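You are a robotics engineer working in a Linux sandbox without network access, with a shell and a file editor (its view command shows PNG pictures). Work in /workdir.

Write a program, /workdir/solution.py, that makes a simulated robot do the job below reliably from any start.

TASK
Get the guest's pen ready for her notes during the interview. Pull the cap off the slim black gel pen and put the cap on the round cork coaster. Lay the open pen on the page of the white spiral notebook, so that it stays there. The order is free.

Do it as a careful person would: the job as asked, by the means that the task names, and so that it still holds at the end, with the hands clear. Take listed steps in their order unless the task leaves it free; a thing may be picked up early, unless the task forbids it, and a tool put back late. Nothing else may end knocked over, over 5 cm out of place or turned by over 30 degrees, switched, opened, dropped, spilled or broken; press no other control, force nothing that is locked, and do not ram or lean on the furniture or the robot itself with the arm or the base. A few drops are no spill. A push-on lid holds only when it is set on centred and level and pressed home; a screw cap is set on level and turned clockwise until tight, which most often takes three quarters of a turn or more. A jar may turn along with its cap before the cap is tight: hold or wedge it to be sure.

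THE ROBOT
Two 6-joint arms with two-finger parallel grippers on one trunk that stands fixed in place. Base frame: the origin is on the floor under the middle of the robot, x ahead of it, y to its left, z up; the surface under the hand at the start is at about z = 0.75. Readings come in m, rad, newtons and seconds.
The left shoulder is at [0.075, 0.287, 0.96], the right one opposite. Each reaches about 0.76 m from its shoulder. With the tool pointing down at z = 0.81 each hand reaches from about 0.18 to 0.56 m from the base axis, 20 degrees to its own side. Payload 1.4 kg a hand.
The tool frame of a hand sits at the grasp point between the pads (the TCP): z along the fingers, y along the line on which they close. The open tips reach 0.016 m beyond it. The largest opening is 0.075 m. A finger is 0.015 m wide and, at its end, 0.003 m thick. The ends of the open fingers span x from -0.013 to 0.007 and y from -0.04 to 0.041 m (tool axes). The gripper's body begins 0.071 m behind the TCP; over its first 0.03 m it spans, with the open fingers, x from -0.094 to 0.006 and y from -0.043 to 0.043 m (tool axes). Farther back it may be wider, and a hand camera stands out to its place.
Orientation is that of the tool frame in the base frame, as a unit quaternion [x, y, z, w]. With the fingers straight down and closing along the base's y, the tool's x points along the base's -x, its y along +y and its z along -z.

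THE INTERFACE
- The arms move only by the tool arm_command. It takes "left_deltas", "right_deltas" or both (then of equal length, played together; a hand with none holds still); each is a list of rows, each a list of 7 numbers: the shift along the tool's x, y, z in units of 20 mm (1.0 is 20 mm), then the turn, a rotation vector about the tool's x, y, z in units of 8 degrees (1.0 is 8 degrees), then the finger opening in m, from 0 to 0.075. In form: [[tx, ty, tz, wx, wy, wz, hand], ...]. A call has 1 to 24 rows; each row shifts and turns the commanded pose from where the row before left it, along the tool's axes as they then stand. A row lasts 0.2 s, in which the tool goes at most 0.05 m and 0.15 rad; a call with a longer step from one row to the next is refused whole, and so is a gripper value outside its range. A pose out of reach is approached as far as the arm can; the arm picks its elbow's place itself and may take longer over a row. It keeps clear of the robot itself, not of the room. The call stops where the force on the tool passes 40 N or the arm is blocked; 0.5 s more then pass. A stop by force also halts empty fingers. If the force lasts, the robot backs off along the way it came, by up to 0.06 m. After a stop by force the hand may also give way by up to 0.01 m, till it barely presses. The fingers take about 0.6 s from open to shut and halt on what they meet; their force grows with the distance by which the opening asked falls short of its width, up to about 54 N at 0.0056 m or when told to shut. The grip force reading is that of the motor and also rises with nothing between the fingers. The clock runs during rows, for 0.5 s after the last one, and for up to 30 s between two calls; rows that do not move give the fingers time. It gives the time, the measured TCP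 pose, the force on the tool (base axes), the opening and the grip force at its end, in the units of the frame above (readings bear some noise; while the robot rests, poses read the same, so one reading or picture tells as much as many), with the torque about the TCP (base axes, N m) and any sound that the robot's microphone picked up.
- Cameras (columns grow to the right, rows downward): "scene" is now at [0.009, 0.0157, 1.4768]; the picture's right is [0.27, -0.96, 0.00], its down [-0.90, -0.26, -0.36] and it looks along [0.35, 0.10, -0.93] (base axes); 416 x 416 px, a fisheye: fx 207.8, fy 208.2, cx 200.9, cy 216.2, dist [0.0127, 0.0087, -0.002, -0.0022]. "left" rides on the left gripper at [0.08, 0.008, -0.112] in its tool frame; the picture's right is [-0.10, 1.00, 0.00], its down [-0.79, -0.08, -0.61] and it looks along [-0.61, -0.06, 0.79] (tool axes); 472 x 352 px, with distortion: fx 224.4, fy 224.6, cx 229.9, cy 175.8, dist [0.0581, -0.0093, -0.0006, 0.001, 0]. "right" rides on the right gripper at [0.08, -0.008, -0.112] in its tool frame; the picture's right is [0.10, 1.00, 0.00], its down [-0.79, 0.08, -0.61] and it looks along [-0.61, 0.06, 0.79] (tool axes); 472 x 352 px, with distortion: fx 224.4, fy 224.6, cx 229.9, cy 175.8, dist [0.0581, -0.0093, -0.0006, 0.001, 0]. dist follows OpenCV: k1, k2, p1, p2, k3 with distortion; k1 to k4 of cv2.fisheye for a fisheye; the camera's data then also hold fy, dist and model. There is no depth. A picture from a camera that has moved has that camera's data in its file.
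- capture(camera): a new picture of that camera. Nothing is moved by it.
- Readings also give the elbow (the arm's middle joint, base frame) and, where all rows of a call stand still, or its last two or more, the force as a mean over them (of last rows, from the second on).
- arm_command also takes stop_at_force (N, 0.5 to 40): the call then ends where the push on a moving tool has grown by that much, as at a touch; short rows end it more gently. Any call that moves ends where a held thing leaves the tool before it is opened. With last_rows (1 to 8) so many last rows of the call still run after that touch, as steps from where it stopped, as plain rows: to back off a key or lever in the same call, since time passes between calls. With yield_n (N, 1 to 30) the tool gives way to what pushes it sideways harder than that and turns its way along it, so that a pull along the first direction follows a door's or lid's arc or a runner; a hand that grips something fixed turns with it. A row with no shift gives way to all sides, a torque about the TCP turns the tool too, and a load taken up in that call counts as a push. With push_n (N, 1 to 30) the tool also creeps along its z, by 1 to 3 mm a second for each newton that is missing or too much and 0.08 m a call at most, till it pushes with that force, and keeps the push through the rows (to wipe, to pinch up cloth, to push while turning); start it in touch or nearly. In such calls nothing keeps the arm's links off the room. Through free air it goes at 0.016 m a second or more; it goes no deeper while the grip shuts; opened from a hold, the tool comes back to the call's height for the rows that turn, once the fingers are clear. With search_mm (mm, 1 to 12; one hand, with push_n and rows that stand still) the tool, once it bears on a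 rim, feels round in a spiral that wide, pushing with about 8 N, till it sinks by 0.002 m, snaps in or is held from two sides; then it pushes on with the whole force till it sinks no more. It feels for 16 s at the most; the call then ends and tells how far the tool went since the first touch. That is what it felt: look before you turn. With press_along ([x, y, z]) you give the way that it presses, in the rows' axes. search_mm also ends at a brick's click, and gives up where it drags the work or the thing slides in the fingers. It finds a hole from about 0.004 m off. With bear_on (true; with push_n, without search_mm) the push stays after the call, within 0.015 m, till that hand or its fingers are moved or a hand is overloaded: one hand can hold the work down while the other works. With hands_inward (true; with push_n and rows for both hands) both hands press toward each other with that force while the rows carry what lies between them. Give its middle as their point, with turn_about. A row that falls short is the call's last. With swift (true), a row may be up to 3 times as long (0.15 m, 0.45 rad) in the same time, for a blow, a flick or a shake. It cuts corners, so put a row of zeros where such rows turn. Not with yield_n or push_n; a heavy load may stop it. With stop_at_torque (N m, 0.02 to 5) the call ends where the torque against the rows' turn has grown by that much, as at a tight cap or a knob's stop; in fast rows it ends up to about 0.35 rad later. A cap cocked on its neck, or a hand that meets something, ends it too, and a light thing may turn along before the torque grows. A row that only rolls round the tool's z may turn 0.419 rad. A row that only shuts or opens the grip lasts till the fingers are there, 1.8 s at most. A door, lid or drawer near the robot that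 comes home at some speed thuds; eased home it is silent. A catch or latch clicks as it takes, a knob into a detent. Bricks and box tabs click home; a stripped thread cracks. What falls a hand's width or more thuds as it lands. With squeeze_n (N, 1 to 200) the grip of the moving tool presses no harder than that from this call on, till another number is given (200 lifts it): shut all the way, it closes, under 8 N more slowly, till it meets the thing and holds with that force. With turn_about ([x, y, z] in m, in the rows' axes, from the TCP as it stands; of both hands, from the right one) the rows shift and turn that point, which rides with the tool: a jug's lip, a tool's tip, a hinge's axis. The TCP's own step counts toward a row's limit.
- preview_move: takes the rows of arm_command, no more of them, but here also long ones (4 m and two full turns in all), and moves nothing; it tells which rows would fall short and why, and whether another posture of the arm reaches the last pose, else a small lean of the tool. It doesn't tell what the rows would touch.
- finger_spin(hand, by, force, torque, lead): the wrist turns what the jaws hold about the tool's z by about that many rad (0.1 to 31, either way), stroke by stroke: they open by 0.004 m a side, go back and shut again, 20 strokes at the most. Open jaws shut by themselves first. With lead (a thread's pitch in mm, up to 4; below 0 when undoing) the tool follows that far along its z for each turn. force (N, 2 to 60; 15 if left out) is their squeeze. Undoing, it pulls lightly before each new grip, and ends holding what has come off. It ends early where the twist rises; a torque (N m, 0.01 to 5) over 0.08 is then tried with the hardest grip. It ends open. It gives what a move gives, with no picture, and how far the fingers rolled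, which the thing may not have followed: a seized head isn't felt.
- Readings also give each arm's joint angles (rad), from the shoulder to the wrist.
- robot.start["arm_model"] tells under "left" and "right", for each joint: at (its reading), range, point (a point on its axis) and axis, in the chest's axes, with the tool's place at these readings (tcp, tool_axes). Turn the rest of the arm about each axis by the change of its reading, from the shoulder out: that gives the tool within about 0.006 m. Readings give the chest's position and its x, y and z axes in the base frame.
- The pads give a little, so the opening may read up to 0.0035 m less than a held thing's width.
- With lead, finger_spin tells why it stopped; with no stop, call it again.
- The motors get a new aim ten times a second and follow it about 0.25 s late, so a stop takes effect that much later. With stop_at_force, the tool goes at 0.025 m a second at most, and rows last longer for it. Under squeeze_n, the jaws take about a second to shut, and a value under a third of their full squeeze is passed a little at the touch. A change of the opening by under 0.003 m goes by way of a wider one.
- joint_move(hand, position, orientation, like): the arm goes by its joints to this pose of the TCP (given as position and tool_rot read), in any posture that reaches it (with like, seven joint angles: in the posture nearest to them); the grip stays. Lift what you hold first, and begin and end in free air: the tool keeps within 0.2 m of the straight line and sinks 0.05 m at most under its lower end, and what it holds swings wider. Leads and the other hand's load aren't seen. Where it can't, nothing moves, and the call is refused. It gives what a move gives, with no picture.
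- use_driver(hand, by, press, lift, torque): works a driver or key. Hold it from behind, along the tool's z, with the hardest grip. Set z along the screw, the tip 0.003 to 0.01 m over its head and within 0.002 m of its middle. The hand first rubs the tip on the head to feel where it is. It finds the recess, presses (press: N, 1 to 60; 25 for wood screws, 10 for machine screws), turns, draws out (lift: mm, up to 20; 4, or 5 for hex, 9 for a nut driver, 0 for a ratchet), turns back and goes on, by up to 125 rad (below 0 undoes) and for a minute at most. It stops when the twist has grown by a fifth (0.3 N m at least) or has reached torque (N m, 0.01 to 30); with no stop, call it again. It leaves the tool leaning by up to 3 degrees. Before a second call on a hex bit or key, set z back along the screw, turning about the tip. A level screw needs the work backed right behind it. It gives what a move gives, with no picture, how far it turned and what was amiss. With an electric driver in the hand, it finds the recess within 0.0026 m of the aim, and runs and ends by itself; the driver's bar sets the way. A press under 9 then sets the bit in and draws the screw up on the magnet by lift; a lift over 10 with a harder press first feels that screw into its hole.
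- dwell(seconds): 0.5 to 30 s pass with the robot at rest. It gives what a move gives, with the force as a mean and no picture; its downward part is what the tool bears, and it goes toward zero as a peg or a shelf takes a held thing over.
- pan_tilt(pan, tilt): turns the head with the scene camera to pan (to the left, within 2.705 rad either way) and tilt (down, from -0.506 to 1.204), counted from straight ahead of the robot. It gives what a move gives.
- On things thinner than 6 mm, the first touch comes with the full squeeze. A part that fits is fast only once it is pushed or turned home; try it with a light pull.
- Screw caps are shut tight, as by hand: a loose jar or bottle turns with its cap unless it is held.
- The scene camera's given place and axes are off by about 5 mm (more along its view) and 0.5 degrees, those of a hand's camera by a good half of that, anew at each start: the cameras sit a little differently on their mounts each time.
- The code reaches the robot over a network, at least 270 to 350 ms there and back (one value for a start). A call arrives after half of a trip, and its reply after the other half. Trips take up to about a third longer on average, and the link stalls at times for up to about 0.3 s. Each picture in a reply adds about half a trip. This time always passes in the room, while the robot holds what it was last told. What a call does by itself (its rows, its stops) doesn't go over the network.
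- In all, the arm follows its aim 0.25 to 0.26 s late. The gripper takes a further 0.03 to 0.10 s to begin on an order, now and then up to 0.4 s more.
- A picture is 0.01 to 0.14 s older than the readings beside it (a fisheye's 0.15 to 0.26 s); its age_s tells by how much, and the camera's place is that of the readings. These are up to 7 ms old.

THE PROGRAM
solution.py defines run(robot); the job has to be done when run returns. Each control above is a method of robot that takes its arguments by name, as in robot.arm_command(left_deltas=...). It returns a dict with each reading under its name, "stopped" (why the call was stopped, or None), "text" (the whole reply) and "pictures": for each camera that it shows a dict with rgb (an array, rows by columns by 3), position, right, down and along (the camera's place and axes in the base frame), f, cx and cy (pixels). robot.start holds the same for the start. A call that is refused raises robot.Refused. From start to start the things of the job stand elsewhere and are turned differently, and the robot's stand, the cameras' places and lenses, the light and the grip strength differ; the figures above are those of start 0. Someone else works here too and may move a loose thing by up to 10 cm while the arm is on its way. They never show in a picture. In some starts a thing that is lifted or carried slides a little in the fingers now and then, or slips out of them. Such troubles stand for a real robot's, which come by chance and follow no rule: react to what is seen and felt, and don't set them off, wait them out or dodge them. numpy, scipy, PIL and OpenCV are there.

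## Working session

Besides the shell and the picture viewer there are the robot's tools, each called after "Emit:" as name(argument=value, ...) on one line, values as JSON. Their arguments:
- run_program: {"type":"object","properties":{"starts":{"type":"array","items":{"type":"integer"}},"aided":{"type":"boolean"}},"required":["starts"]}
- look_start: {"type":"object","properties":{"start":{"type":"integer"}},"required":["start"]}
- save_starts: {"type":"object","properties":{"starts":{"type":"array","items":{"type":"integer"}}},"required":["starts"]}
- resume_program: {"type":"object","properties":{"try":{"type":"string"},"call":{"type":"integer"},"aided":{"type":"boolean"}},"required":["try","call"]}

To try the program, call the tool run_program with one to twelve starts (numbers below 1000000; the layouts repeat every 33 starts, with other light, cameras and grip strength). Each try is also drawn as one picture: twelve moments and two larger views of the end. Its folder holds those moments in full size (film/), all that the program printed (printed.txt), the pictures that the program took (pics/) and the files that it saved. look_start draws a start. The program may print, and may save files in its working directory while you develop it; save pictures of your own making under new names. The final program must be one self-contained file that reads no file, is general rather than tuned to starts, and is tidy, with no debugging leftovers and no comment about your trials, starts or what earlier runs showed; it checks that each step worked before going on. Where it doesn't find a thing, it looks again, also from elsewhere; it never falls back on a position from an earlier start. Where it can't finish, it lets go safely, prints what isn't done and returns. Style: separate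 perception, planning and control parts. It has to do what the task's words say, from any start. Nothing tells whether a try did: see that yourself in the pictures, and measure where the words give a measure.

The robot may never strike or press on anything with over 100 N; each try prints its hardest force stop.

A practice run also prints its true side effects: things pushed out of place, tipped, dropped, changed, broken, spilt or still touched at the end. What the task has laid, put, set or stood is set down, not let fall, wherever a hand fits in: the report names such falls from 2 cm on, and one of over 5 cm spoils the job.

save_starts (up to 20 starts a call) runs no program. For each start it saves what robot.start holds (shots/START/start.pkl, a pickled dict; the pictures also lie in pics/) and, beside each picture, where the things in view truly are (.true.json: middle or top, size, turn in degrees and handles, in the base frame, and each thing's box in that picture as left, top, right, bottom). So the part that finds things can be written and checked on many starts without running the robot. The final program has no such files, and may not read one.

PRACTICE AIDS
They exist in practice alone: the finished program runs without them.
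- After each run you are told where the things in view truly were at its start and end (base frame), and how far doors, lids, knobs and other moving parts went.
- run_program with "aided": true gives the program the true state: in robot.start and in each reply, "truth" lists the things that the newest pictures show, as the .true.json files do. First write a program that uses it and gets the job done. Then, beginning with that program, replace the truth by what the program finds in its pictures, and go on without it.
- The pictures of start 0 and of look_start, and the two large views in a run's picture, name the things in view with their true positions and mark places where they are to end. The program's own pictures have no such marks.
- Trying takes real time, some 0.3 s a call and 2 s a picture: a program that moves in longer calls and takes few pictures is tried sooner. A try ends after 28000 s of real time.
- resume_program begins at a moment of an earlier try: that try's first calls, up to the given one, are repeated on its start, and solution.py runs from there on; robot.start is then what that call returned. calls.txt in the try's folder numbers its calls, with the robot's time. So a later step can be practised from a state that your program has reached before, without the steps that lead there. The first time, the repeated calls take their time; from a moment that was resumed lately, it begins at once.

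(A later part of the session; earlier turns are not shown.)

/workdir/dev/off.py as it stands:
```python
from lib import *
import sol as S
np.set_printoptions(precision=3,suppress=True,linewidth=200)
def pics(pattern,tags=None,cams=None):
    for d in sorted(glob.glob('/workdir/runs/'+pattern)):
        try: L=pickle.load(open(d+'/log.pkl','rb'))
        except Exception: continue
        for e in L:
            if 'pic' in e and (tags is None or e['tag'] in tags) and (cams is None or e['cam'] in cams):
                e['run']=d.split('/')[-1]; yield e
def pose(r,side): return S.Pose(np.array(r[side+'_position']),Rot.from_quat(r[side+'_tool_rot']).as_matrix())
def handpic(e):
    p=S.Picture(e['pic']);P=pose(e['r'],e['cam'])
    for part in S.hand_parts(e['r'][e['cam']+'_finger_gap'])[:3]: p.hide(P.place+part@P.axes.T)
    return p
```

```bash
cd /workdir; cat src/d_ctl.py
```

```text
# ======================================================================================
# Control
# ======================================================================================

class Setback(Exception):
    """A step did not work; it may when it is tried again."""


class Stuck(Exception):
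    """A part of the job cannot be done."""


def between(start, end, shares):
    """Places and axes at these shares of the straight way from one pose to another."""
    turn = Rotation.from_matrix(start.axes.T @ end.axes).as_rotvec()
    return (start.place + np.outer(shares, end.place - start.place),
            start.axes @ Rotation.from_rotvec(np.outer(shares, turn)).as_matrix())


class Body:
    """The robot, its newest readings and its two hands."""

    def __init__(self, robot):
        self.robot = robot
        self.reading = robot.start
        self.heard_pop = False
        self.left, self.right = Hand(self, 'left'), Hand(self, 'right')

    def call(self, control, **arguments):
        """Use one of the robot's controls; tells why it was stopped, if it was."""
        try:
            self.reading = getattr(self.robot, control)(**arguments)
        except self.robot.Refused as refusal:
            raise Setback(f'the robot refused: {refusal}') from refusal
        self.heard_pop |= any('heard' in line and 'pop' in line for line in self.reading['text'].splitlines())
        return self.reading['stopped']

    def capture(self, camera):
        return Picture(self.robot.capture(camera=camera)['pictures'][camera])

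    def look(self):
        picture = self.capture('scene')
        for hand in (self.left, self.right):
            for points in hand.arm.bodies(hand.joints, hand.gap):
                picture.hide(points)
        return picture


class Hand:
    """One arm with its gripper and camera.

    What it holds has the shape `thing` and the axis `load`, in tool axes.
    """

    FRICTION = np.array([0.0035, 0.012, 0.009, 0.005, 0.006, 0.006])
    EMPTY_GAP = 0.005

    def __init__(self, body, side):
        self.body, self.side = body, side
        self.arm = Arm(body.reading, side)
        self.aim = self.pose
        self.opening = min(self.gap, 0.075)
        self.sag = np.zeros(6)
        self.thing = self.load = None

    @property
    def other(self):
        return self.body.left if self is self.body.right else self.body.right

    @property
    def pose(self):
        reading = self.body.reading
        return Pose(np.array(reading[self.side + '_position']),
                    Rotation.from_quat(reading[self.side + '_tool_rot']).as_matrix())

    @property
    def joints(self):
        return np.array(self.body.reading[self.side + '_joint angles'])[self.arm.used]

    @property
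    def gap(self):
        return self.body.reading[self.side + '_finger_gap']

    @property
    def lost_load(self):
        return self.thing is not None and self.gap < self.EMPTY_GAP

    def look(self):
        picture, pose = self.body.capture(self.side), self.pose
        for part in hand_parts(self.gap)[:3]:
            picture.hide(pose.place + part @ pose.axes.T)
        return picture

    def play(self, aim, shares):
        """Take the commanded pose to a new aim, one row for each share of the way."""
        places, axes = between(self.aim, aim, np.r_[0, shares])
        shifts = np.einsum('ni,nij->nj', np.diff(places, axis=0), axes[:-1])
        turns = Rotation.from_matrix(axes[:-1].transpose(0, 2, 1) @ axes[1:]).as_rotvec(degrees=True)
        rows = np.column_stack([shifts / 0.02, turns / 8, np.full(len(shifts), self.opening)])
        stopped = self.body.call('arm_command', **{self.side + '_deltas': rows.tolist()})
        self.aim = self.pose if stopped else aim
        for hand in (self, self.other):
            if hand.lost_load:
                raise Setback(f'the {hand.side} hand lost its hold')
        if stopped:
            raise Setback(f'the {self.side} arm was stopped: {stopped}')

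    def move(self, target):
        """Ease straight to a pose, aiming past it by what the joints' friction and sag hold back."""
        path, _ = self.arm.inverse(*between(self.pose, target, np.linspace(0, 1, 6)), self.joints)
        sense = np.zeros(6)
        for step in np.diff(path, axis=0):
            sense = np.clip(sense + step / 0.0015, -1, 1)
        places, axes, _, _ = self.arm.forward(path[-1:] + self.sag + self.FRICTION * sense)
        aim = Pose(places[0], axes[0])
        length = max(np.linalg.norm(aim.place - self.aim.place),
                     0.3 * Rotation.from_matrix(self.aim.axes.T @ aim.axes).magnitude())
        if length > 0.5:
            self.move(Pose(*(value[0] for value in between(self.pose, target, [0.5]))))
            return self.move(target)
        rows = int(np.clip(np.ceil(max(length / 0.019, np.sqrt(length / 0.001))), 3, 23))
        self.play(aim, np.r_[(1 - np.cos(np.linspace(0, np.pi, rows + 1)[1:])) / 2, 1])
        reached, _ = self.arm.inverse(self.pose.place[None], self.pose.axes[None], self.joints)
        self.sag += 0.25 * np.clip(path[-1] - reached[0], -0.01, 0.01) * (np.abs(sense) > 0.99)

    def touch_down(self, height):
        """Sink in short steps till the hand stops following, which is expected at about this height."""
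        step = 0.004
        heights = [self.pose.place[2]]
        while heights[-1] > height - 0.03:
            self.play(self.aim.shifted(-step * UP), [1, 1])
            heights.append(self.pose.place[2])
            lag = step * (len(heights) - 1) - (heights[0] - heights[-1])
            if len(heights) > 3 and (heights[-3] - heights[-1] < 0.5 * step or lag > 4 * step):
                self.play(self.aim.shifted(step * UP), [1])
                return
        raise Setback(f'the {self.side} hand met nothing where the surface should be')

    def open_to(self, opening, rows=3):
        self.opening = opening
        self.play(self.aim, np.ones(rows))

    def grip(self, thing, load):
        """Shut on a rod, given in tool axes, and check that something as thin is held."""
        self.open_to(0.0, rows=4)
        if not self.EMPTY_GAP < self.gap < 0.018:
            self.open_to(0.035)
            raise Setback(f'the {self.side} hand missed its grip')
        self.thing, self.load = thing, load

    def release(self):
        """Let go gently: the barely open fingers keep the rod from rolling off before they part."""
        self.thing = self.load = None
        self.open_to(self.gap + 0.005, rows=6)
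        self.open_to(0.03, rows=4)

    def back_off(self):
        """Draw back along the fingers, if the hand is down among the things."""
        pose = self.pose
        if self.thing is None and self.opening < 0.03:
            self.open_to(0.03)
        if pose.place[2] < CARRY_Z + 0.05:
            self.move(pose.shifted(0.015 * UP - 0.055 * pose.axes[:, 2]))

    def bearing(self, point):
        return self.arm.inward * heading_of(point - self.arm.foot)

    def go_high(self, bearing, radius=0.3):
        """Rise clear of everything, then swing to a bearing."""
        self.back_off()
        place = self.pose.place
        if place[2] < 1.01:
            radius_now = np.linalg.norm((place - self.arm.foot)[:2])
            self.move(plan_high(self.arm, self.bearing(place), min(radius_now, 0.4)))
        self.move(plan_high(self.arm, bearing, radius))

    def park(self):
        """If the hand is empty, take it out of the other hand's way and of the scene camera's view."""
        if self.thing is None and (self.bearing(self.pose.place) > -35 or self.pose.place[2] < 1.01):
            self.go_high(-40)

    def travel(self, target):
        """Go to a pose over the table, by way of a high one unless it is near."""
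        if np.linalg.norm(target.place - self.pose.place) > 0.25:
            self.go_high(self.bearing(target.place), 0.34)
        self.move(target)
```

```bash
cd /workdir; cat src/e_job.py
```

```text
# ======================================================================================
# The job
# ======================================================================================

class Job:
    """The steps of the job. Each checks its outcome and is taken up again after a setback."""

    TRIES = 8
    # The merit that a sighting needs: by itself, to be worth a closer look, and where the rod is expected.
    SURE, LIKELY, EXPECTED = 0.56, 0.47, 0.38
    GOALS = {CAP: 'put the cap on the coaster', OPEN_PEN: 'lay the open pen on the page'}

    def __init__(self, robot):
        self.body = Body(robot)
        self.left, self.right = self.hands = self.body.left, self.body.right
        self.capped = True
        self.places = {}
        self.bench = None
        self.last_seen = {}
        self.laid = set()
        self.done = set()
        self.given_up = set()

    # ----- Looking -----

    def survey(self):
        """With both arms aside, find the page and the coaster; the head turns on if one is not in view."""
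        self.right.park()
        self.left.park()
        for pan, tilt in ((-0.2, 1.0), (0.3, 0.85), (-0.7, 0.85), (0.0, 1.2)):
            self.body.call('pan_tilt', pan=pan, tilt=tilt)
            self.body.call('dwell', seconds=1.0)
            picture, middle = self.body.look(), 0.55 * way_of(np.degrees(pan) / 2)
            page, coaster = find_page(picture, middle, 0.38, 0.5), find_coaster(picture, middle, 0.5, 0.4)
            if page and coaster:
                self.places = {OPEN_PEN: page, CAP: coaster}
                return picture
        raise Stuck('the notebook or the coaster is not to be seen')

    def lying(self, shape, rod):
        """The rod brought down onto whatever is below it."""
        middle = rod.at(middle_of(shape))
        floor = max([TABLE_Z] + [place.middle[2] for place in self.places.values() if place.margin(middle) > 0])
        return rod.laid(middle_of(shape), floor)

    def spot(self, hand, shape, guess, reach, spread, **options):
        """Look for a rod with a hand's camera. The pen's rubber grip must not pass for the cap."""
        picture = hand.look()
        if shape == CAP and OPEN_PEN in self.last_seen:
            rubber = self.lying(OPEN_PEN, self.last_seen[OPEN_PEN]).at(ends_of([RUBBER]))
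            picture.hide(np.vstack([end + corners((-0.025, 0.025), (-0.025, 0.025), (0,)) for end in rubber]))
        return find_rod(picture, shape, guess, reach, spread, **options)

    def inspect(self, hand, shape, guess, needed=SURE):
        """Look round a guess from close above; what shows off to a side is looked at again squarely."""
        station = middle_of(shape)
        for reach in (0.12, 0.05):
            guess = self.lying(shape, guess)
            view = plan_view(hand.arm, guess.at(station), guess.way, 0.095 if shape == CAP else 0.125)
            if view is None:
                return None
            hand.back_off()
            hand.opening = 0.075
            hand.travel(view)
            rod, merit = self.spot(hand, shape, guess, reach, 180)
            if merit > needed and np.linalg.norm(rod.at(station) - guess.at(station)) < 0.04:
                self.last_seen[shape] = rod
                return rod
            if merit < self.LIKELY:
                return None
            guess, needed = rod, self.SURE
        return None

    def guesses(self, hand, shape):
        """Where a rod may lie: round where it last was, then what shows from high up all over the table."""
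        last = self.last_seen.get(shape)
        if last:
            yield last
            for heading in (180, 90, 0, -90):
                yield Rod(last.origin + 0.07 * way_of(heading), last.way)
        for bearing, radius in ((20, 0.33), (25, 0.42), (15, 0.22), (55, 0.3), (-15, 0.3)):
            hand.opening = 0.075
            hand.go_high(bearing, radius)
            way = way_of(hand.arm.inward * bearing)
            ahead = Rod(hand.arm.foot + (radius + 0.17 - middle_of(shape)) * way, way).laid(0, TABLE_Z)
            rod, merit = self.spot(hand, shape, ahead, 0.2, 180, doubts=(0.02, 0.06))
            if merit > self.SURE:
                yield rod

    def search(self, first_hand, shape):
        """Find a lying rod. Gives the hand that is over it, and the rod."""
        for hand in (first_hand, first_hand.other):
            if hand.thing is None:
                hand.other.park()
                for guess in self.guesses(hand, shape):
                    rod = self.inspect(hand, shape, guess)
                    if rod:
                        return hand, rod
        raise Stuck('the cap is not to be found' if shape == CAP else 'the pen is not to be found')

    def follow(self, hand, shape, rod):
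        """See a lying rod again as the hand closes in."""
        rod, merit = self.spot(hand, shape, rod, 0.02, 12, doubts=(0.004, 0.04))
        if merit < self.EXPECTED:
            raise Setback('it no longer lies where it was seen')
        return rod

    def place_now(self, hand, place):
        """Where the coaster or the page is seen while the hand is over it, or None."""
        if place is self.bench:
            return place
        if isinstance(place, Page):
            return find_page(self.body.look(), place.middle, 0.16, 0.2)
        return (find_coaster(hand.look(), place.middle, 0.13, 0.3)
                or find_coaster(self.body.look(), place.middle, 0.15, 0.2))

    # ----- Handling -----

    def pick(self, hand, shape, rod, station, lean):
        """Close in on a lying rod by eye, grip it with the fingertips on the surface and lift it."""
        hand.opening = 0.04
        grasp = pick_pose(rod, station, lean)
        hand.move(grasp.shifted(0.05 * UP + 0.025 * square_to(UP, grasp.axes[:, 0])))
        rod = self.follow(hand, shape, rod)
        drift = np.zeros(3)
        for _ in range(3):
            for height in (0.03, 0.015):
                grasp = pick_pose(rod, station, lean).shifted(-drift)
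                hand.move(grasp.shifted(height * UP))
                rod = self.follow(hand, shape, rod) if shape != CAP or height > 0.02 else rod
            hand.touch_down(grasp.place[2])
            drift = at_height(hand.pose.place - grasp.place, 0.0)
            seen = hand.pose.to_tool(rod if shape == CAP else self.follow(hand, shape, rod))
            off = seen.at(station) - GRIP_POINT
            if abs(off[1]) < 0.012 and abs(off @ seen.way) < (0.012 if shape == OPEN_PEN else 0.006):
                break
        else:
            raise Setback('the fingers keep coming down beside the grip')
        self.laid.discard(shape)
        hand.opening = 0.02
        hand.play(hand.aim.shifted(-0.012 * abs(grasp.axes[2, 1]) * UP), [0.5, 1, 1])
        way = square_to(np.array([0.0, 1.0, 0.0]), seen.way)
        hand.grip(shape, Rod(GRIP_POINT + (off @ way - station) * way, way))
        hand.move(Pose(at_height(hand.pose.place, CARRY_Z + 0.006), grasp.axes))

    def hover(self, hand, place):
        """Carry the held rod over a place. Gives the pose that would lay it there, or None if there is none."""
        plan = plan_lay(hand.arm, hand.load, hand.thing, place)
        if plan is None:
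            return None
        hand.move(plan[1].shifted(0.03 * UP))
        return plan[1]

    def lay(self, hand, place):
        """Set the held rod down on a place, after a look at where that is now. False if it is out of reach."""
        shape = hand.thing
        for _ in range(5):
            target = self.hover(hand, place)
            now = self.place_now(hand, place)
            if now is None:
                hand.move(hand.pose.shifted(0.01 * UP - 0.09 * way_of(WORK_HEADING)))
                now = self.place_now(hand, place)
                if now is None:
                    raise Setback('the place to lay it on is not to be seen')
            elif np.linalg.norm(now.middle - place.middle) < 0.28 * place.margin(place.middle):
                break
            place = self.places[shape] = now
        else:
            raise Setback('the place to lay it on keeps moving')
        if target is None:
            return False
        hand.move(target.shifted(0.016 * UP))
        hand.touch_down(target.place[2])
        hand.move(hand.pose.shifted(0.0015 * UP))
        self.last_seen[shape] = hand.pose.to_base(hand.load)
        self.laid.add(shape)
        hand.release()
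        hand.back_off()
        return True

    def hold_up(self, barrel_pitch):
        """Bring the capped pen to where the hands meet, level even if it has turned in the fingers."""
        right = self.right
        for _ in range(2):
            meeting = plan_meeting(self.left.arm, right.arm, right.load, self.last_seen[CAPPED_PEN], barrel_pitch)
            if meeting is None:
                raise Stuck('the hands cannot meet at the pen')
            right.move(meeting)
            pen = right.pose.to_base(right.load)
            rod, merit = self.spot(right, CAPPED_PEN, pen, 0.015, 8, lying=False, doubts=(0.01, 0.15))
            if merit < self.SURE or rod.way @ pen.way > np.cos(np.radians(6)):
                return
            right.load = right.pose.to_tool(rod)

    def take_barrel(self, pitch):
        """Guide the left hand by its camera round the pen that the right hand holds up, and grip."""
        left = self.left
        pen = self.right.pose.to_base(self.right.load)
        left.opening = 0.05
        for distance, reach, doubts in ((0.09, 0.045, (0.02, 0.15)), (0.055, 0.02, (0.006, 0.05))):
            left.travel(barrel_view(pen, distance))
            pen, merit = self.spot(left, CAPPED_PEN, pen, reach, 20, lying=False, doubts=doubts)
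            if merit < self.LIKELY:
                raise Setback('the left hand does not see the held pen')
        for back in (0.035, 0.018):
            grasp = barrel_pose(pen, pitch)
            left.move(grasp.shifted(-back * grasp.axes[:, 2]))
            rod, merit = self.spot(left, CAPPED_PEN, pen, 0.012, 8, lying=False, doubts=(0.002, 0.015))
            if merit > self.LIKELY and np.linalg.norm(rod.at(PEN_GRIP) - pen.at(PEN_GRIP)) < 0.012:
                pen = rod
        grasp = barrel_pose(pen, pitch)
        left.move(grasp)
        left.grip(CAPPED_PEN, grasp.to_tool(pen))

    # ----- Steps -----

    def fetch_by_cap(self):
        """Get the capped pen's cap into the right hand, first laying the pen where that is possible."""
        for _ in range(3):
            finder, rod = self.search(self.right, CAPPED_PEN)
            near_end = min(rod.at(ends_of(CAPPED_PEN)), key=np.linalg.norm)
            self.bench = self.bench or Disc(at_height(near_end, TABLE_Z), 0.12)
            for hand, station in ((self.right, CAP_GRIP), (self.right, BARREL.start), (self.left, BARREL.start)):
                lean = plan_pick(hand.arm, rod, station, either_way=station != CAP_GRIP)
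                if lean:
                    break
            else:
                raise Stuck('the pen lies out of reach')
            self.pick(hand, CAPPED_PEN, self.hand_over_view(finder, hand, CAPPED_PEN, rod), station, lean)
            if station == CAP_GRIP:
                return
            self.set_aside(hand)
        raise Stuck('the pen cannot be laid so that its cap is within reach')

    def hand_over_view(self, finder, hand, shape, rod):
        """The rod as seen by the hand that is to take it, if the other one found it."""
        if hand is not finder:
            finder.park()
            rod = self.inspect(hand, shape, rod, self.EXPECTED)
        if rod is None:
            raise Setback(f'the {hand.side} hand does not see what it is to take')
        return rod

    def set_aside(self, hand):
        """Free a hand: what it holds stays in the other hand, or goes onto the table where the pen lay."""
        if hand.thing is not None and hand.thing == hand.other.thing:
            hand.release()
        elif hand.thing is not None:
            hand.other.park()
            below = Disc(at_height(hand.pose.place, TABLE_Z), self.bench.radius)
            if not self.lay(hand, self.bench):
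                self.bench = below
                self.lay(hand, below)

    def uncap(self):
        """Lift the pen by its cap, take its barrel with the other hand and pull the two apart."""
        left, right = self.left, self.right
        if not self.capped:
            return
        self.set_aside(left)
        left.park()
        if right.thing is not None and np.linalg.norm(right.load.at(CAP_GRIP) - GRIP_POINT) > 0.02:
            self.set_aside(right)
        if right.thing is None:
            self.fetch_by_cap()
        pitch = plan_barrel_pitch(left.arm, self.places[OPEN_PEN])
        self.hold_up(pitch)
        self.take_barrel(pitch)
        span = np.linalg.norm(right.pose.place - left.pose.place)
        right.move(right.pose.shifted(0.055 * right.pose.to_base(right.load).way))
        if not self.body.heard_pop and np.linalg.norm(right.pose.place - left.pose.place) < span + 0.045:
            raise Setback('the cap did not come off')
        self.note_uncapped()

    def note_uncapped(self):
        self.capped = False
        for hand, part in ((self.left, OPEN_PEN), (self.right, CAP)):
            if hand.thing is not None:
                hand.thing = part

    def make_room(self):
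        """Part the hands: the right goes aside and the left waits over the page."""
        left, right = self.left, self.right
        right.park()
        if right.thing is not None and np.linalg.norm(right.pose.place - left.pose.place) < 0.16:
            right.move(right.pose.shifted(0.07 * way_of(-100)))
        left.park()
        if left.thing is not None and self.hover(left, self.places[OPEN_PEN]) is None:
            left.back_off()

    def fetch(self, first_hand, shape):
        """Pick up the lying cap or open pen, with a hand that also reaches its place if there is one."""
        finder, rod = self.search(first_hand, shape)
        station = middle_of(CAP) if shape == CAP else PEN_GRIP
        usual = pick_pose(rod, station, (0, 28, 0)).to_tool(rod)
        able = [hand for hand in self.hands if plan_lay(hand.arm, usual, shape, self.places[shape])]
        if not able:
            raise Stuck('the place is out of reach')
        for hand in sorted((finder, finder.other), key=lambda hand: hand not in able):
            lean = plan_pick(hand.arm, rod, station, either_way=True)
            if lean:
                return self.pick(hand, shape, self.hand_over_view(finder, hand, shape, rod), station, lean)
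        raise Stuck('it lies out of reach')

    def deliver(self, shape):
        """Lay the cap or the open pen on its place and see it lie there."""
        hand = self.right if shape == CAP else self.left
        for _ in range(4):
            hand = hand.other if hand.other.thing == shape else hand
            hand.other.park()
            if hand.thing == shape and not self.lay(hand, self.places[shape]):
                self.set_aside(hand)
            if shape in self.laid:
                rod = self.inspect(hand, shape, self.last_seen[shape], self.EXPECTED) or self.search(hand, shape)[1]
                if self.places[shape].margin(rod.at(ends_of(shape))).min() > 0:
                    return
            self.fetch(hand, shape)
        raise Stuck('it does not stay in its place')

    def deliver_both(self):
        """What is in a hand goes first. A part that cannot be done does not hold up the other."""
        held = [hand.thing for hand in (self.right, self.left) if hand.thing is not None]
        for shape in held + [OPEN_PEN, CAP]:
            if shape not in self.done | self.given_up:
                try:
                    self.deliver(shape)
                    self.done.add(shape)
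                except Stuck as reason:
                    print(f'Cannot {self.GOALS[shape]}: {reason}.')
                    self.given_up.add(shape)
            for hand in self.hands:
                if hand.thing == shape:
                    self.set_aside(hand)

    def clear_hands(self):
        for hand in self.hands:
            self.set_aside(hand)
            hand.park()

    def take_stock(self):
        """Note whether the cap has been heard to come off, and where a hand has lost what it held."""
        if self.capped and self.body.heard_pop:
            self.note_uncapped()
        for hand in self.hands:
            if hand.lost_load:
                self.last_seen[hand.thing] = hand.pose.to_base(hand.load)
                hand.thing = hand.load = None

    def persist(self, step):
        for _ in range(self.TRIES):
            self.take_stock()
            try:
                return step()
            except Setback as setback:
                print(f'Setback: {setback}.')
        raise Stuck('too many tries failed')

    def do(self):
        for step in (self.survey, self.uncap, self.make_room):
            self.persist(step)
        for _ in range(3):
            self.persist(self.deliver_both)
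            picture = self.persist(self.survey)
            self.done = {shape for shape in self.done if bears_something(picture, self.places[shape])}
            if self.done | self.given_up == set(self.GOALS):
                return

    def undone(self):
        steps = ['pull the cap off the pen'] if self.capped else []
        return steps + [goal for shape, goal in self.GOALS.items() if shape not in self.done]


def run(robot):
    job = Job(robot)
    try:
        job.do()
    except Stuck as reason:
        print(f'Giving up: {reason}.')
    try:
        job.persist(job.clear_hands)
    except Stuck as reason:
        print(f'The hands could not be cleared: {reason}.')
    print('Not done: ' + '; '.join(job.undone()) + '.' if job.undone() else 'Done.')
```

```bash
cd /workdir; cat dev/harness.py dev/plain.py dev/stats.py dev/tr.py dev/show.py dev/ed.py dev/build.sh; ls; ls runs | tail -20
```

```text
import sys,pickle,traceback,inspect,time,os,json
sys.path.insert(0,'/workdir/dev')
import numpy as np, importlib
import sol as S
importlib.reload(S)
def tag():
    f=sys._getframe();n=[]
    while f:
        if f.f_code.co_filename.endswith('sol.py') and f.f_code.co_name not in ('run','do','persist','call','play','capture','look'): n.append(f.f_code.co_name)
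        f=f.f_back
    return '/'.join(n[::-1])
class Rec:
    def __init__(s,robot,fault=None):
        s.robot=robot;s.start=s.r=robot.start;s.log=[];s.T={};s.Refused=robot.Refused;s.upd(s.start);s.n=0;s.fault=fault
    def upd(s,r):
        for t in r.get('truth') or []: s.T[t['name']]=t
    def __getattr__(s,name):
        def f(**kw):
            t=tag()
            if s.fault: kw=s.fault(s,name,kw,t) or kw
            r=getattr(s.robot,name)(**kw);s.upd(r);s.n+=1
            if name=='capture': s.log.append(dict(cam=kw['camera'],pic=r['pictures'][kw['camera']],T=dict(s.T),r=s.r,tag=t,n=s.n,found=[]))
            elif 'time' in r: s.r=r;s.log.append(dict(r=r,tag=t,T=dict(s.T),n=s.n,kw=kw))
            return r
        return f
def plain(v):
    if hasattr(v,'_asdict'): return {k:plain(x) for k,x in v._asdict().items()}
    if isinstance(v,(tuple,list)): return [plain(x) for x in v]
    return v
def go(robot,fault=None,main=None):
    x=Rec(robot,fault)
    for name in ('find_rod','find_coaster','find_page','bears_something'):
        def w(*a,_f=getattr(S,name),_n=name,**k):
            v=_f(*a,**k);[e for e in x.log if 'pic' in e][-1]['found'].append((_n,plain(a[1:]),k,plain(v)));return v
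        setattr(S,name,w)
    mv=S.Hand.move
    def move(h,t,*a,**k):
        mv(h,t,*a,**k);x.log[-1]['target']=(h.side,t.place,t.axes,h.sag.copy())
    S.Hand.move=move
    t0=time.process_time()
    try: (main or S.run)(x)
    finally:
        pickle.dump(x.log,open('log.pkl','wb'));print('calls',x.n,'t',round(x.r['time']),'cpu',round(time.process_time()-t0))
import sys; sys.path.insert(0,'/workdir/dev')
import harness
def run(robot): harness.go(robot)
from off import *
import sys
mm=lambda v:'('+','.join('%.0f'%(1000*x) for x in v)+')'
for d in sorted(glob.glob('/workdir/runs/'+sys.argv[1])):
    L=pickle.load(open(d+'/log.pkl','rb'));out=[];M=[e for e in L if 'pic' not in e];ms={}
    for e in L:
        for n,a,k,v in e.get('found',[]):
            if n=='find_rod': ms.setdefault(e['tag'].split('/')[-2][:4],[]).append('%.0f'%(100*v['merit']))
    for i,e in enumerate(M[:-1]):
        nx=M[i+1];k='left' if 'left_deltas' in nx['kw'] else 'right'
        if 'release' in nx['tag'] and 'release' not in e['tag']:
            n,z=('gel pen',.768) if k=='left' else ('pen cap',.761)
            if n in e['T']: out.append('%s fall %.0f/%.0f'%(n[-3:],1000*(M[i-1]['T'][n]['centre'][2]-z),1000*(e['T'][n]['centre'][2]-z)))
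        if nx['tag'].endswith('grip/open_to'):
            s='%s g%.1f'%(k[0],1000*nx['r'][k+'_finger_gap'])
            if 'gel pen' in e['T']: s+=mm(np.array(nx['T']['gel pen']['centre'])-M[i-(k=='right')]['T']['gel pen']['centre'])
            out.append(s)
    print(d.split('_')[-1],*out,*[k+':'+','.join(v) for k,v in ms.items()],sep=' ')
import sys
from lib import *
L=pickle.load(open(glob.glob('/workdir/runs/'+sys.argv[1])[0]+'/log.pkl','rb'));a,b=map(int,sys.argv[2].split(':'))
mm=lambda v:'('+','.join('%.0f'%(1000*x) for x in v)+')'
for e in L:
    if 'pic' in e or not a<=e['n']<=b: continue
    r=e['r'];T=e['T'];k='left' if 'left_deltas' in e['kw'] else 'right';p=np.array(r[k+'_position'])
    print(e['n'],k[0],'/'.join(e['tag'].split('/')[-2:]),mm(p[:2]),'%.1f'%(1000*p[2]),'e'+mm(p-e['target'][1]) if 'target' in e else '','g%.1f'%(1000*r[k+'_finger_gap']),'F%.0f'%r[k+'_wrist_force'][2],'el%.2f'%r[k+'_joint angles'][3],*[n[-3:]+mm(T[n]['centre']) for n in (sys.argv[3].split(',') if len(sys.argv)>3 else ['gel pen','pen cap']) if n in T],(r['stopped'] or '')[:70],*[l for l in r['text'].split('\n') if 'heard' in l])
from t2 import *
SH=lambda l:tuple(S.Section(**d) for d in l)
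def annot(e):
    im=e['pic']['rgb'].copy();p=S.Picture(e['pic']);txt=''
    for n,a,k,v in e.get('found',[]):
        if n=='find_rod': draw(p,S.Rod(**v['rod']),SH(a[0]),im,1);txt+=' %.2f'%v.get('merit',0)
        elif n=='bears_something' or v is None: txt+=' '+str(v)
        elif n=='find_coaster': cv2.polylines(im,[np.round(p.project(v['middle']+.05*np.array([S.way_of(t) for t in range(0,360,15)]))).astype(np.int32)],True,(0,255,0))
        elif n=='find_page': cv2.polylines(im,[np.round(p.project(np.array([v['middle']+i*.14*S.way_of(v['heading'])+j*.105*S.way_of(v['heading']+90) for i,j in((1,1),(1,-1),(-1,-1),(-1,1))]))).astype(np.int32)],True,(255,0,0))
    im=cv2.resize(im[120:240,140:300],None,fx=2,fy=2,interpolation=cv2.INTER_CUBIC) if e['cam']=='scene' else im[:240,70:390].copy()
    cv2.putText(im,f"{e['n']} {e['cam'][0]} {e['tag'].split('/')[-1]}{txt}",(3,234),0,.5,(255,255,0),1);return im
if __name__=='__main__':
    a,b=map(int,sys.argv[2].split(':')) if len(sys.argv)>2 else (0,9999)
    P=[e for e in pics(sys.argv[1]) if a<=e['n']<=b and (len(sys.argv)<4 or e['tag'].endswith(tuple(sys.argv[3].split(','))))]
    save(grid([annot(e) for e in P[:30]],6),'/workdir/m.png');print(len(P))
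def sub(f,a,b,n=1):
    f='/workdir/src/'+f;s=open(f).read();assert s.count(a)==n,(f,a,s.count(a));open(f,'w').write(s.replace(a,b))
def block(f,a,b,new):
    f='/workdir/src/'+f;s=open(f).read();i=s.index(a);j=s.index(b,i+1) if b else len(s);open(f,'w').write(s[:i]+new+s[j:])
cd /workdir/src; cat [a-e]_*.py > /workdir/dev/sol.py
dev
m.png
m2.png
m_right.png
m_scene.png
pics
runs
shots
solution.py
src
start0
summ.py
007_start26
007_start28
007_start29
007_start3
007_start4
007_start6
008_start1
008_start29
009_start10
009_start14
009_start17
009_start29
009_start5
009_start7
010_start12
010_start19
010_start23
010_start26
010_start7
010_start8
```

```bash
cd /workdir; python dev/stats.py '010*'
```

```text
start12 r g12.7(0,0,1) l g9.9(0,1,0) cap fall 2/4 pen fall 11/13 gues:85 insp:93,96,68 foll:71,54,67,65 hold:57 take:81,80,72,80
start19 r g12.5(4,9,1) l g9.7(0,0,0) cap fall 1/3 pen fall 10/11 gues:79 insp:88,104,64 foll:67,64,64,61 hold:53 take:79,77,70,70
start23 r g12.6(0,0,1) r g12.4(1,1,1) l g9.7(0,-1,0) cap fall 1/2 pen fall 7/7 gues:84 insp:94,93,105,65 foll:71,55,67,66,70,53,53,64 hold:57 take:81,80,78,80
start26 r g12.5(0,-1,1) l g9.7(0,0,1) cap fall 4/5 pen fall 11/15 gues:74 insp:89,100,57 foll:63,51,65,66 hold:41 take:77,80,73,60
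start7 r g12.5(0,-1,1) r g9.9(0,-1,1) r g9.9(-3,-4,1) l g10.3(0,0,0) cap fall 2/4 pen fall 9/12 gues:90 insp:94,92,92,85,55 foll:68,57,68,66,66,52,62,64,67,53,62,63 hold:57 take:80,80,74,76
start8 r g13.1(2,4,1) l g10.2(0,0,0) cap fall 2/3 pen fall 10/17 gues:85 insp:93,107,54,51,58 foll:68,53,64,62 hold:53 take:79,75,74,74
```

```bash
cd /workdir; python dev/tr.py 010_start7 8:95; ls runs/010_start7
```

```text
8 r go_high/move (370,-187) 1029.7 e(1,0,-0) g74.9 F-2 el1.27 pen(520,-139,755) cap(582,-176,756) 
10 r travel/move (501,-146) 881.0 e(-1,-1,2) g74.9 F-1 el0.96 pen(520,-139,755) cap(582,-176,756) 
12 r pick/move (550,-166) 809.6 e(-1,-0,-3) g39.9 F-1 el1.18 pen(520,-139,755) cap(582,-176,756) 
14 r pick/move (578,-178) 793.0 e(2,1,3) g39.9 F0 el1.00 pen(520,-139,755) cap(582,-176,756) 
16 r pick/move (580,-180) 774.2 e(-0,-1,1) g39.9 F1 el1.01 pen(520,-139,755) cap(582,-176,756) 
18 r pick/touch_down (579,-180) 770.6  g39.9 F2 el1.01 pen(520,-139,755) cap(582,-176,756) 
19 r pick/touch_down (581,-179) 768.2  g39.9 F3 el1.01 pen(520,-139,755) cap(582,-176,756) 
20 r pick/touch_down (581,-179) 768.1  g39.9 F4 el1.02 pen(520,-139,755) cap(582,-176,756) 
21 r pick/touch_down (581,-179) 767.9  g39.9 F5 el1.02 pen(520,-139,755) cap(582,-176,756) 
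22 r pick/touch_down (581,-179) 768.1  g39.9 F3 el1.01 pen(520,-139,755) cap(582,-176,756) 
24 r fetch_by_cap/pick (579,-182) 766.8  g20.1 F4 el1.01 pen(520,-139,755) cap(582,-177,756) 
25 r grip/open_to (580,-181) 766.4  g12.5 F5 el1.01 pen(520,-140,756) cap(581,-179,756) 
26 r pick/move (582,-181) 802.5  g0.0 F-1 el0.95 pen(522,-137,755) cap(586,-171,757) 
27 r back_off/open_to (582,-180) 802.7  g30.0 F0 el0.95 pen(522,-137,755) cap(586,-171,757) 
28 r back_off/move (566,-177) 867.8 e(0,1,-2) g30.0 F-3 el0.93 pen(522,-137,755) cap(586,-171,757) 
29 r travel/move (520,-136) 879.8 e(1,1,0) g74.9 F-0 el0.73 pen(522,-137,755) cap(586,-171,757) 
31 r pick/move (552,-160) 812.7 e(-1,-1,-0) g39.9 F-1 el1.16 pen(522,-137,755) cap(586,-171,757) 
33 r pick/move (580,-175) 792.3 e(1,0,2) g39.9 F0 el0.99 pen(522,-137,755) cap(586,-171,757) 
35 r pick/move (584,-175) 775.0 e(1,0,1) g39.9 F1 el0.96 pen(522,-137,755) cap(586,-171,757) 
37 r pick/touch_down (586,-175) 773.0  g39.9 F1 el0.96 pen(522,-137,755) cap(586,-171,757) 
38 r pick/touch_down (587,-175) 770.9  g39.9 F1 el0.96 pen(522,-137,755) cap(586,-171,757) 
39 r pick/touch_down (587,-175) 768.4  g39.9 F3 el0.97 pen(522,-137,755) cap(586,-171,757) 
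40 r pick/touch_down (587,-175) 768.0  g39.9 F3 el0.97 pen(522,-137,755) cap(586,-171,757) 
41 r pick/touch_down (587,-175) 768.0  g39.9 F5 el0.97 pen(522,-137,755) cap(586,-171,757) 
42 r pick/touch_down (587,-175) 768.3  g39.9 F4 el0.97 pen(522,-137,755) cap(586,-171,757) 
44 r fetch_by_cap/pick (586,-176) 766.9  g20.1 F4 el0.97 pen(522,-137,755) cap(586,-171,757) 
45 r grip/open_to (587,-177) 766.4  g9.9 F4 el0.98 pen(522,-138,756) cap(585,-173,757) 
46 r pick/move (586,-178) 797.5  g0.0 F-2 el0.88 pen(525,-137,755) cap(586,-175,757) 
47 r back_off/open_to (586,-177) 798.4  g30.0 F-2 el0.87 pen(525,-137,755) cap(586,-175,757) 
48 r back_off/move (571,-175) 868.0 e(1,0,3) g30.0 F-2 el0.85 pen(525,-137,755) cap(586,-175,757) 
49 r travel/move (517,-133) 879.0 e(-0,2,-0) g74.9 F-2 el0.75 pen(525,-137,755) cap(586,-175,757) 
51 r pick/move (552,-164) 808.5 e(-2,-1,-4) g39.9 F-0 el1.15 pen(525,-137,755) cap(586,-175,757) 
53 r pick/move (580,-179) 792.7 e(1,-0,1) g39.9 F0 el0.98 pen(525,-137,755) cap(586,-175,757) 
55 r pick/move (581,-178) 774.1 e(-1,0,-0) g39.9 F2 el0.98 pen(525,-137,755) cap(586,-175,757) 
57 r pick/touch_down (582,-178) 769.6  g39.9 F2 el0.98 pen(525,-137,755) cap(586,-175,757) 
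58 r pick/touch_down (582,-178) 768.4  g39.9 F3 el0.99 pen(525,-137,755) cap(586,-175,757) 
59 r pick/touch_down (582,-178) 768.2  g39.9 F5 el0.99 pen(525,-137,755) cap(586,-175,757) 
60 r pick/touch_down (582,-178) 768.4  g39.9 F3 el0.99 pen(525,-137,755) cap(586,-175,757) 
62 r fetch_by_cap/pick (581,-179) 767.0  g19.8 F4 el0.99 pen(525,-137,755) cap(586,-175,757) 
63 r grip/open_to (581,-179) 766.5  g9.9 F3 el1.00 pen(522,-141,756) cap(584,-179,757) 
64 r pick/move (581,-179) 797.3 e(-0,0,-4) g9.9 F-2 el0.95 pen(521,-140,786) cap(583,-179,788) 
65 r hold_up/move (546,-151) 799.5 e(-1,-1,-2) g9.9 F2 el1.53 pen(477,-133,790) cap(549,-142,791) 
67 l go_high/move (314,74) 1028.3 e(-1,-0,-2) g50.2 F-3 el1.22 pen(477,-133,790) cap(549,-142,791) 
68 l travel/move (476,-68) 857.7 e(1,1,1) g50.2 F1 el1.11 pen(477,-133,789) cap(548,-142,790) 
70 l travel/move (478,-94) 832.5 e(-1,1,-5) g50.2 F-1 el1.24 pen(477,-134,789) cap(548,-142,790) 
72 l take_barrel/move (436,-109) 816.0 e(-1,1,-4) g50.2 F-2 el1.84 pen(477,-134,789) cap(548,-143,790) 
74 l take_barrel/move (453,-124) 809.4 e(2,-1,2) g50.2 F2 el1.71 pen(476,-134,789) cap(548,-143,790) 
76 l take_barrel/move (464,-133) 797.6 e(1,-0,2) g50.2 F2 el1.61 pen(476,-134,789) cap(548,-143,790) 
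77 l grip/open_to (465,-132) 796.1  g10.3 F1 el1.61 pen(476,-134,789) cap(548,-143,790) 
78 r uncap/move (599,-160) 801.2 e(-0,1,4) g9.9 F2 el1.13 pen(483,-130,790) cap(601,-151,793)  heard: pop
79 r make_room/move (588,-229) 800.1 e(1,-0,-1) g9.9 F-2 el1.14 pen(483,-130,790) cap(590,-221,790) 
80 l hover/move (601,25) 810.5 e(0,0,1) g10.3 F0 el0.68 pen(611,19,806) cap(590,-221,791) 
81 r hover/move (469,-334) 801.0 e(-0,0,-3) g9.9 F-2 el1.75 pen(611,19,806) cap(471,-337,792) 
83 r lay/move (468,-334) 788.7 e(-1,0,-1) g9.9 F1 el1.76 pen(612,20,806) cap(471,-337,781) 
84 r lay/touch_down (468,-335) 784.4  g9.9 F2 el1.77 pen(612,20,806) cap(471,-337,776) 
85 r lay/touch_down (467,-334) 779.8  g9.9 F1 el1.77 pen(612,20,806) cap(471,-337,772) 
86 r lay/touch_down (467,-334) 776.0  g9.9 F1 el1.78 pen(612,20,806) cap(471,-337,768) 
87 r lay/touch_down (468,-334) 772.3  g9.9 F2 el1.78 pen(612,20,806) cap(471,-337,764) 
88 r lay/touch_down (468,-334) 771.4  g9.9 F4 el1.78 pen(612,20,806) cap(471,-337,763) 
89 r lay/touch_down (468,-334) 771.2  g9.9 F6 el1.78 pen(612,20,806) cap(471,-337,763) 
90 r lay/touch_down (468,-334) 771.3  g9.9 F4 el1.78 pen(612,20,806) cap(471,-337,763) 
91 r lay/move (469,-334) 773.4 e(1,0,1) g9.9 F-3 el1.77 pen(612,20,806) cap(472,-337,765) 
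92 r release/open_to (469,-334) 773.3  g14.8 F-2 el1.77 pen(612,20,806) cap(472,-339,763) 
93 r release/open_to (469,-334) 773.4  g30.0 F-2 el1.77 pen(612,20,806) cap(472,-339,763) 
94 r back_off/move (457,-327) 840.8 e(2,1,-0) g30.0 F-1 el1.75 pen(612,20,806) cap(472,-339,763) 
95 r back_off/move (444,-320) 911.4 e(1,0,3) g30.0 F1 el1.67 pen(612,20,806) cap(472,-339,763) 
calls.txt
film
film.png
log.pkl
pics
printed.txt
solution.py
```

```bash
cd /workdir; python dev/show.py 010_start7 0:110
```

```text
25
```

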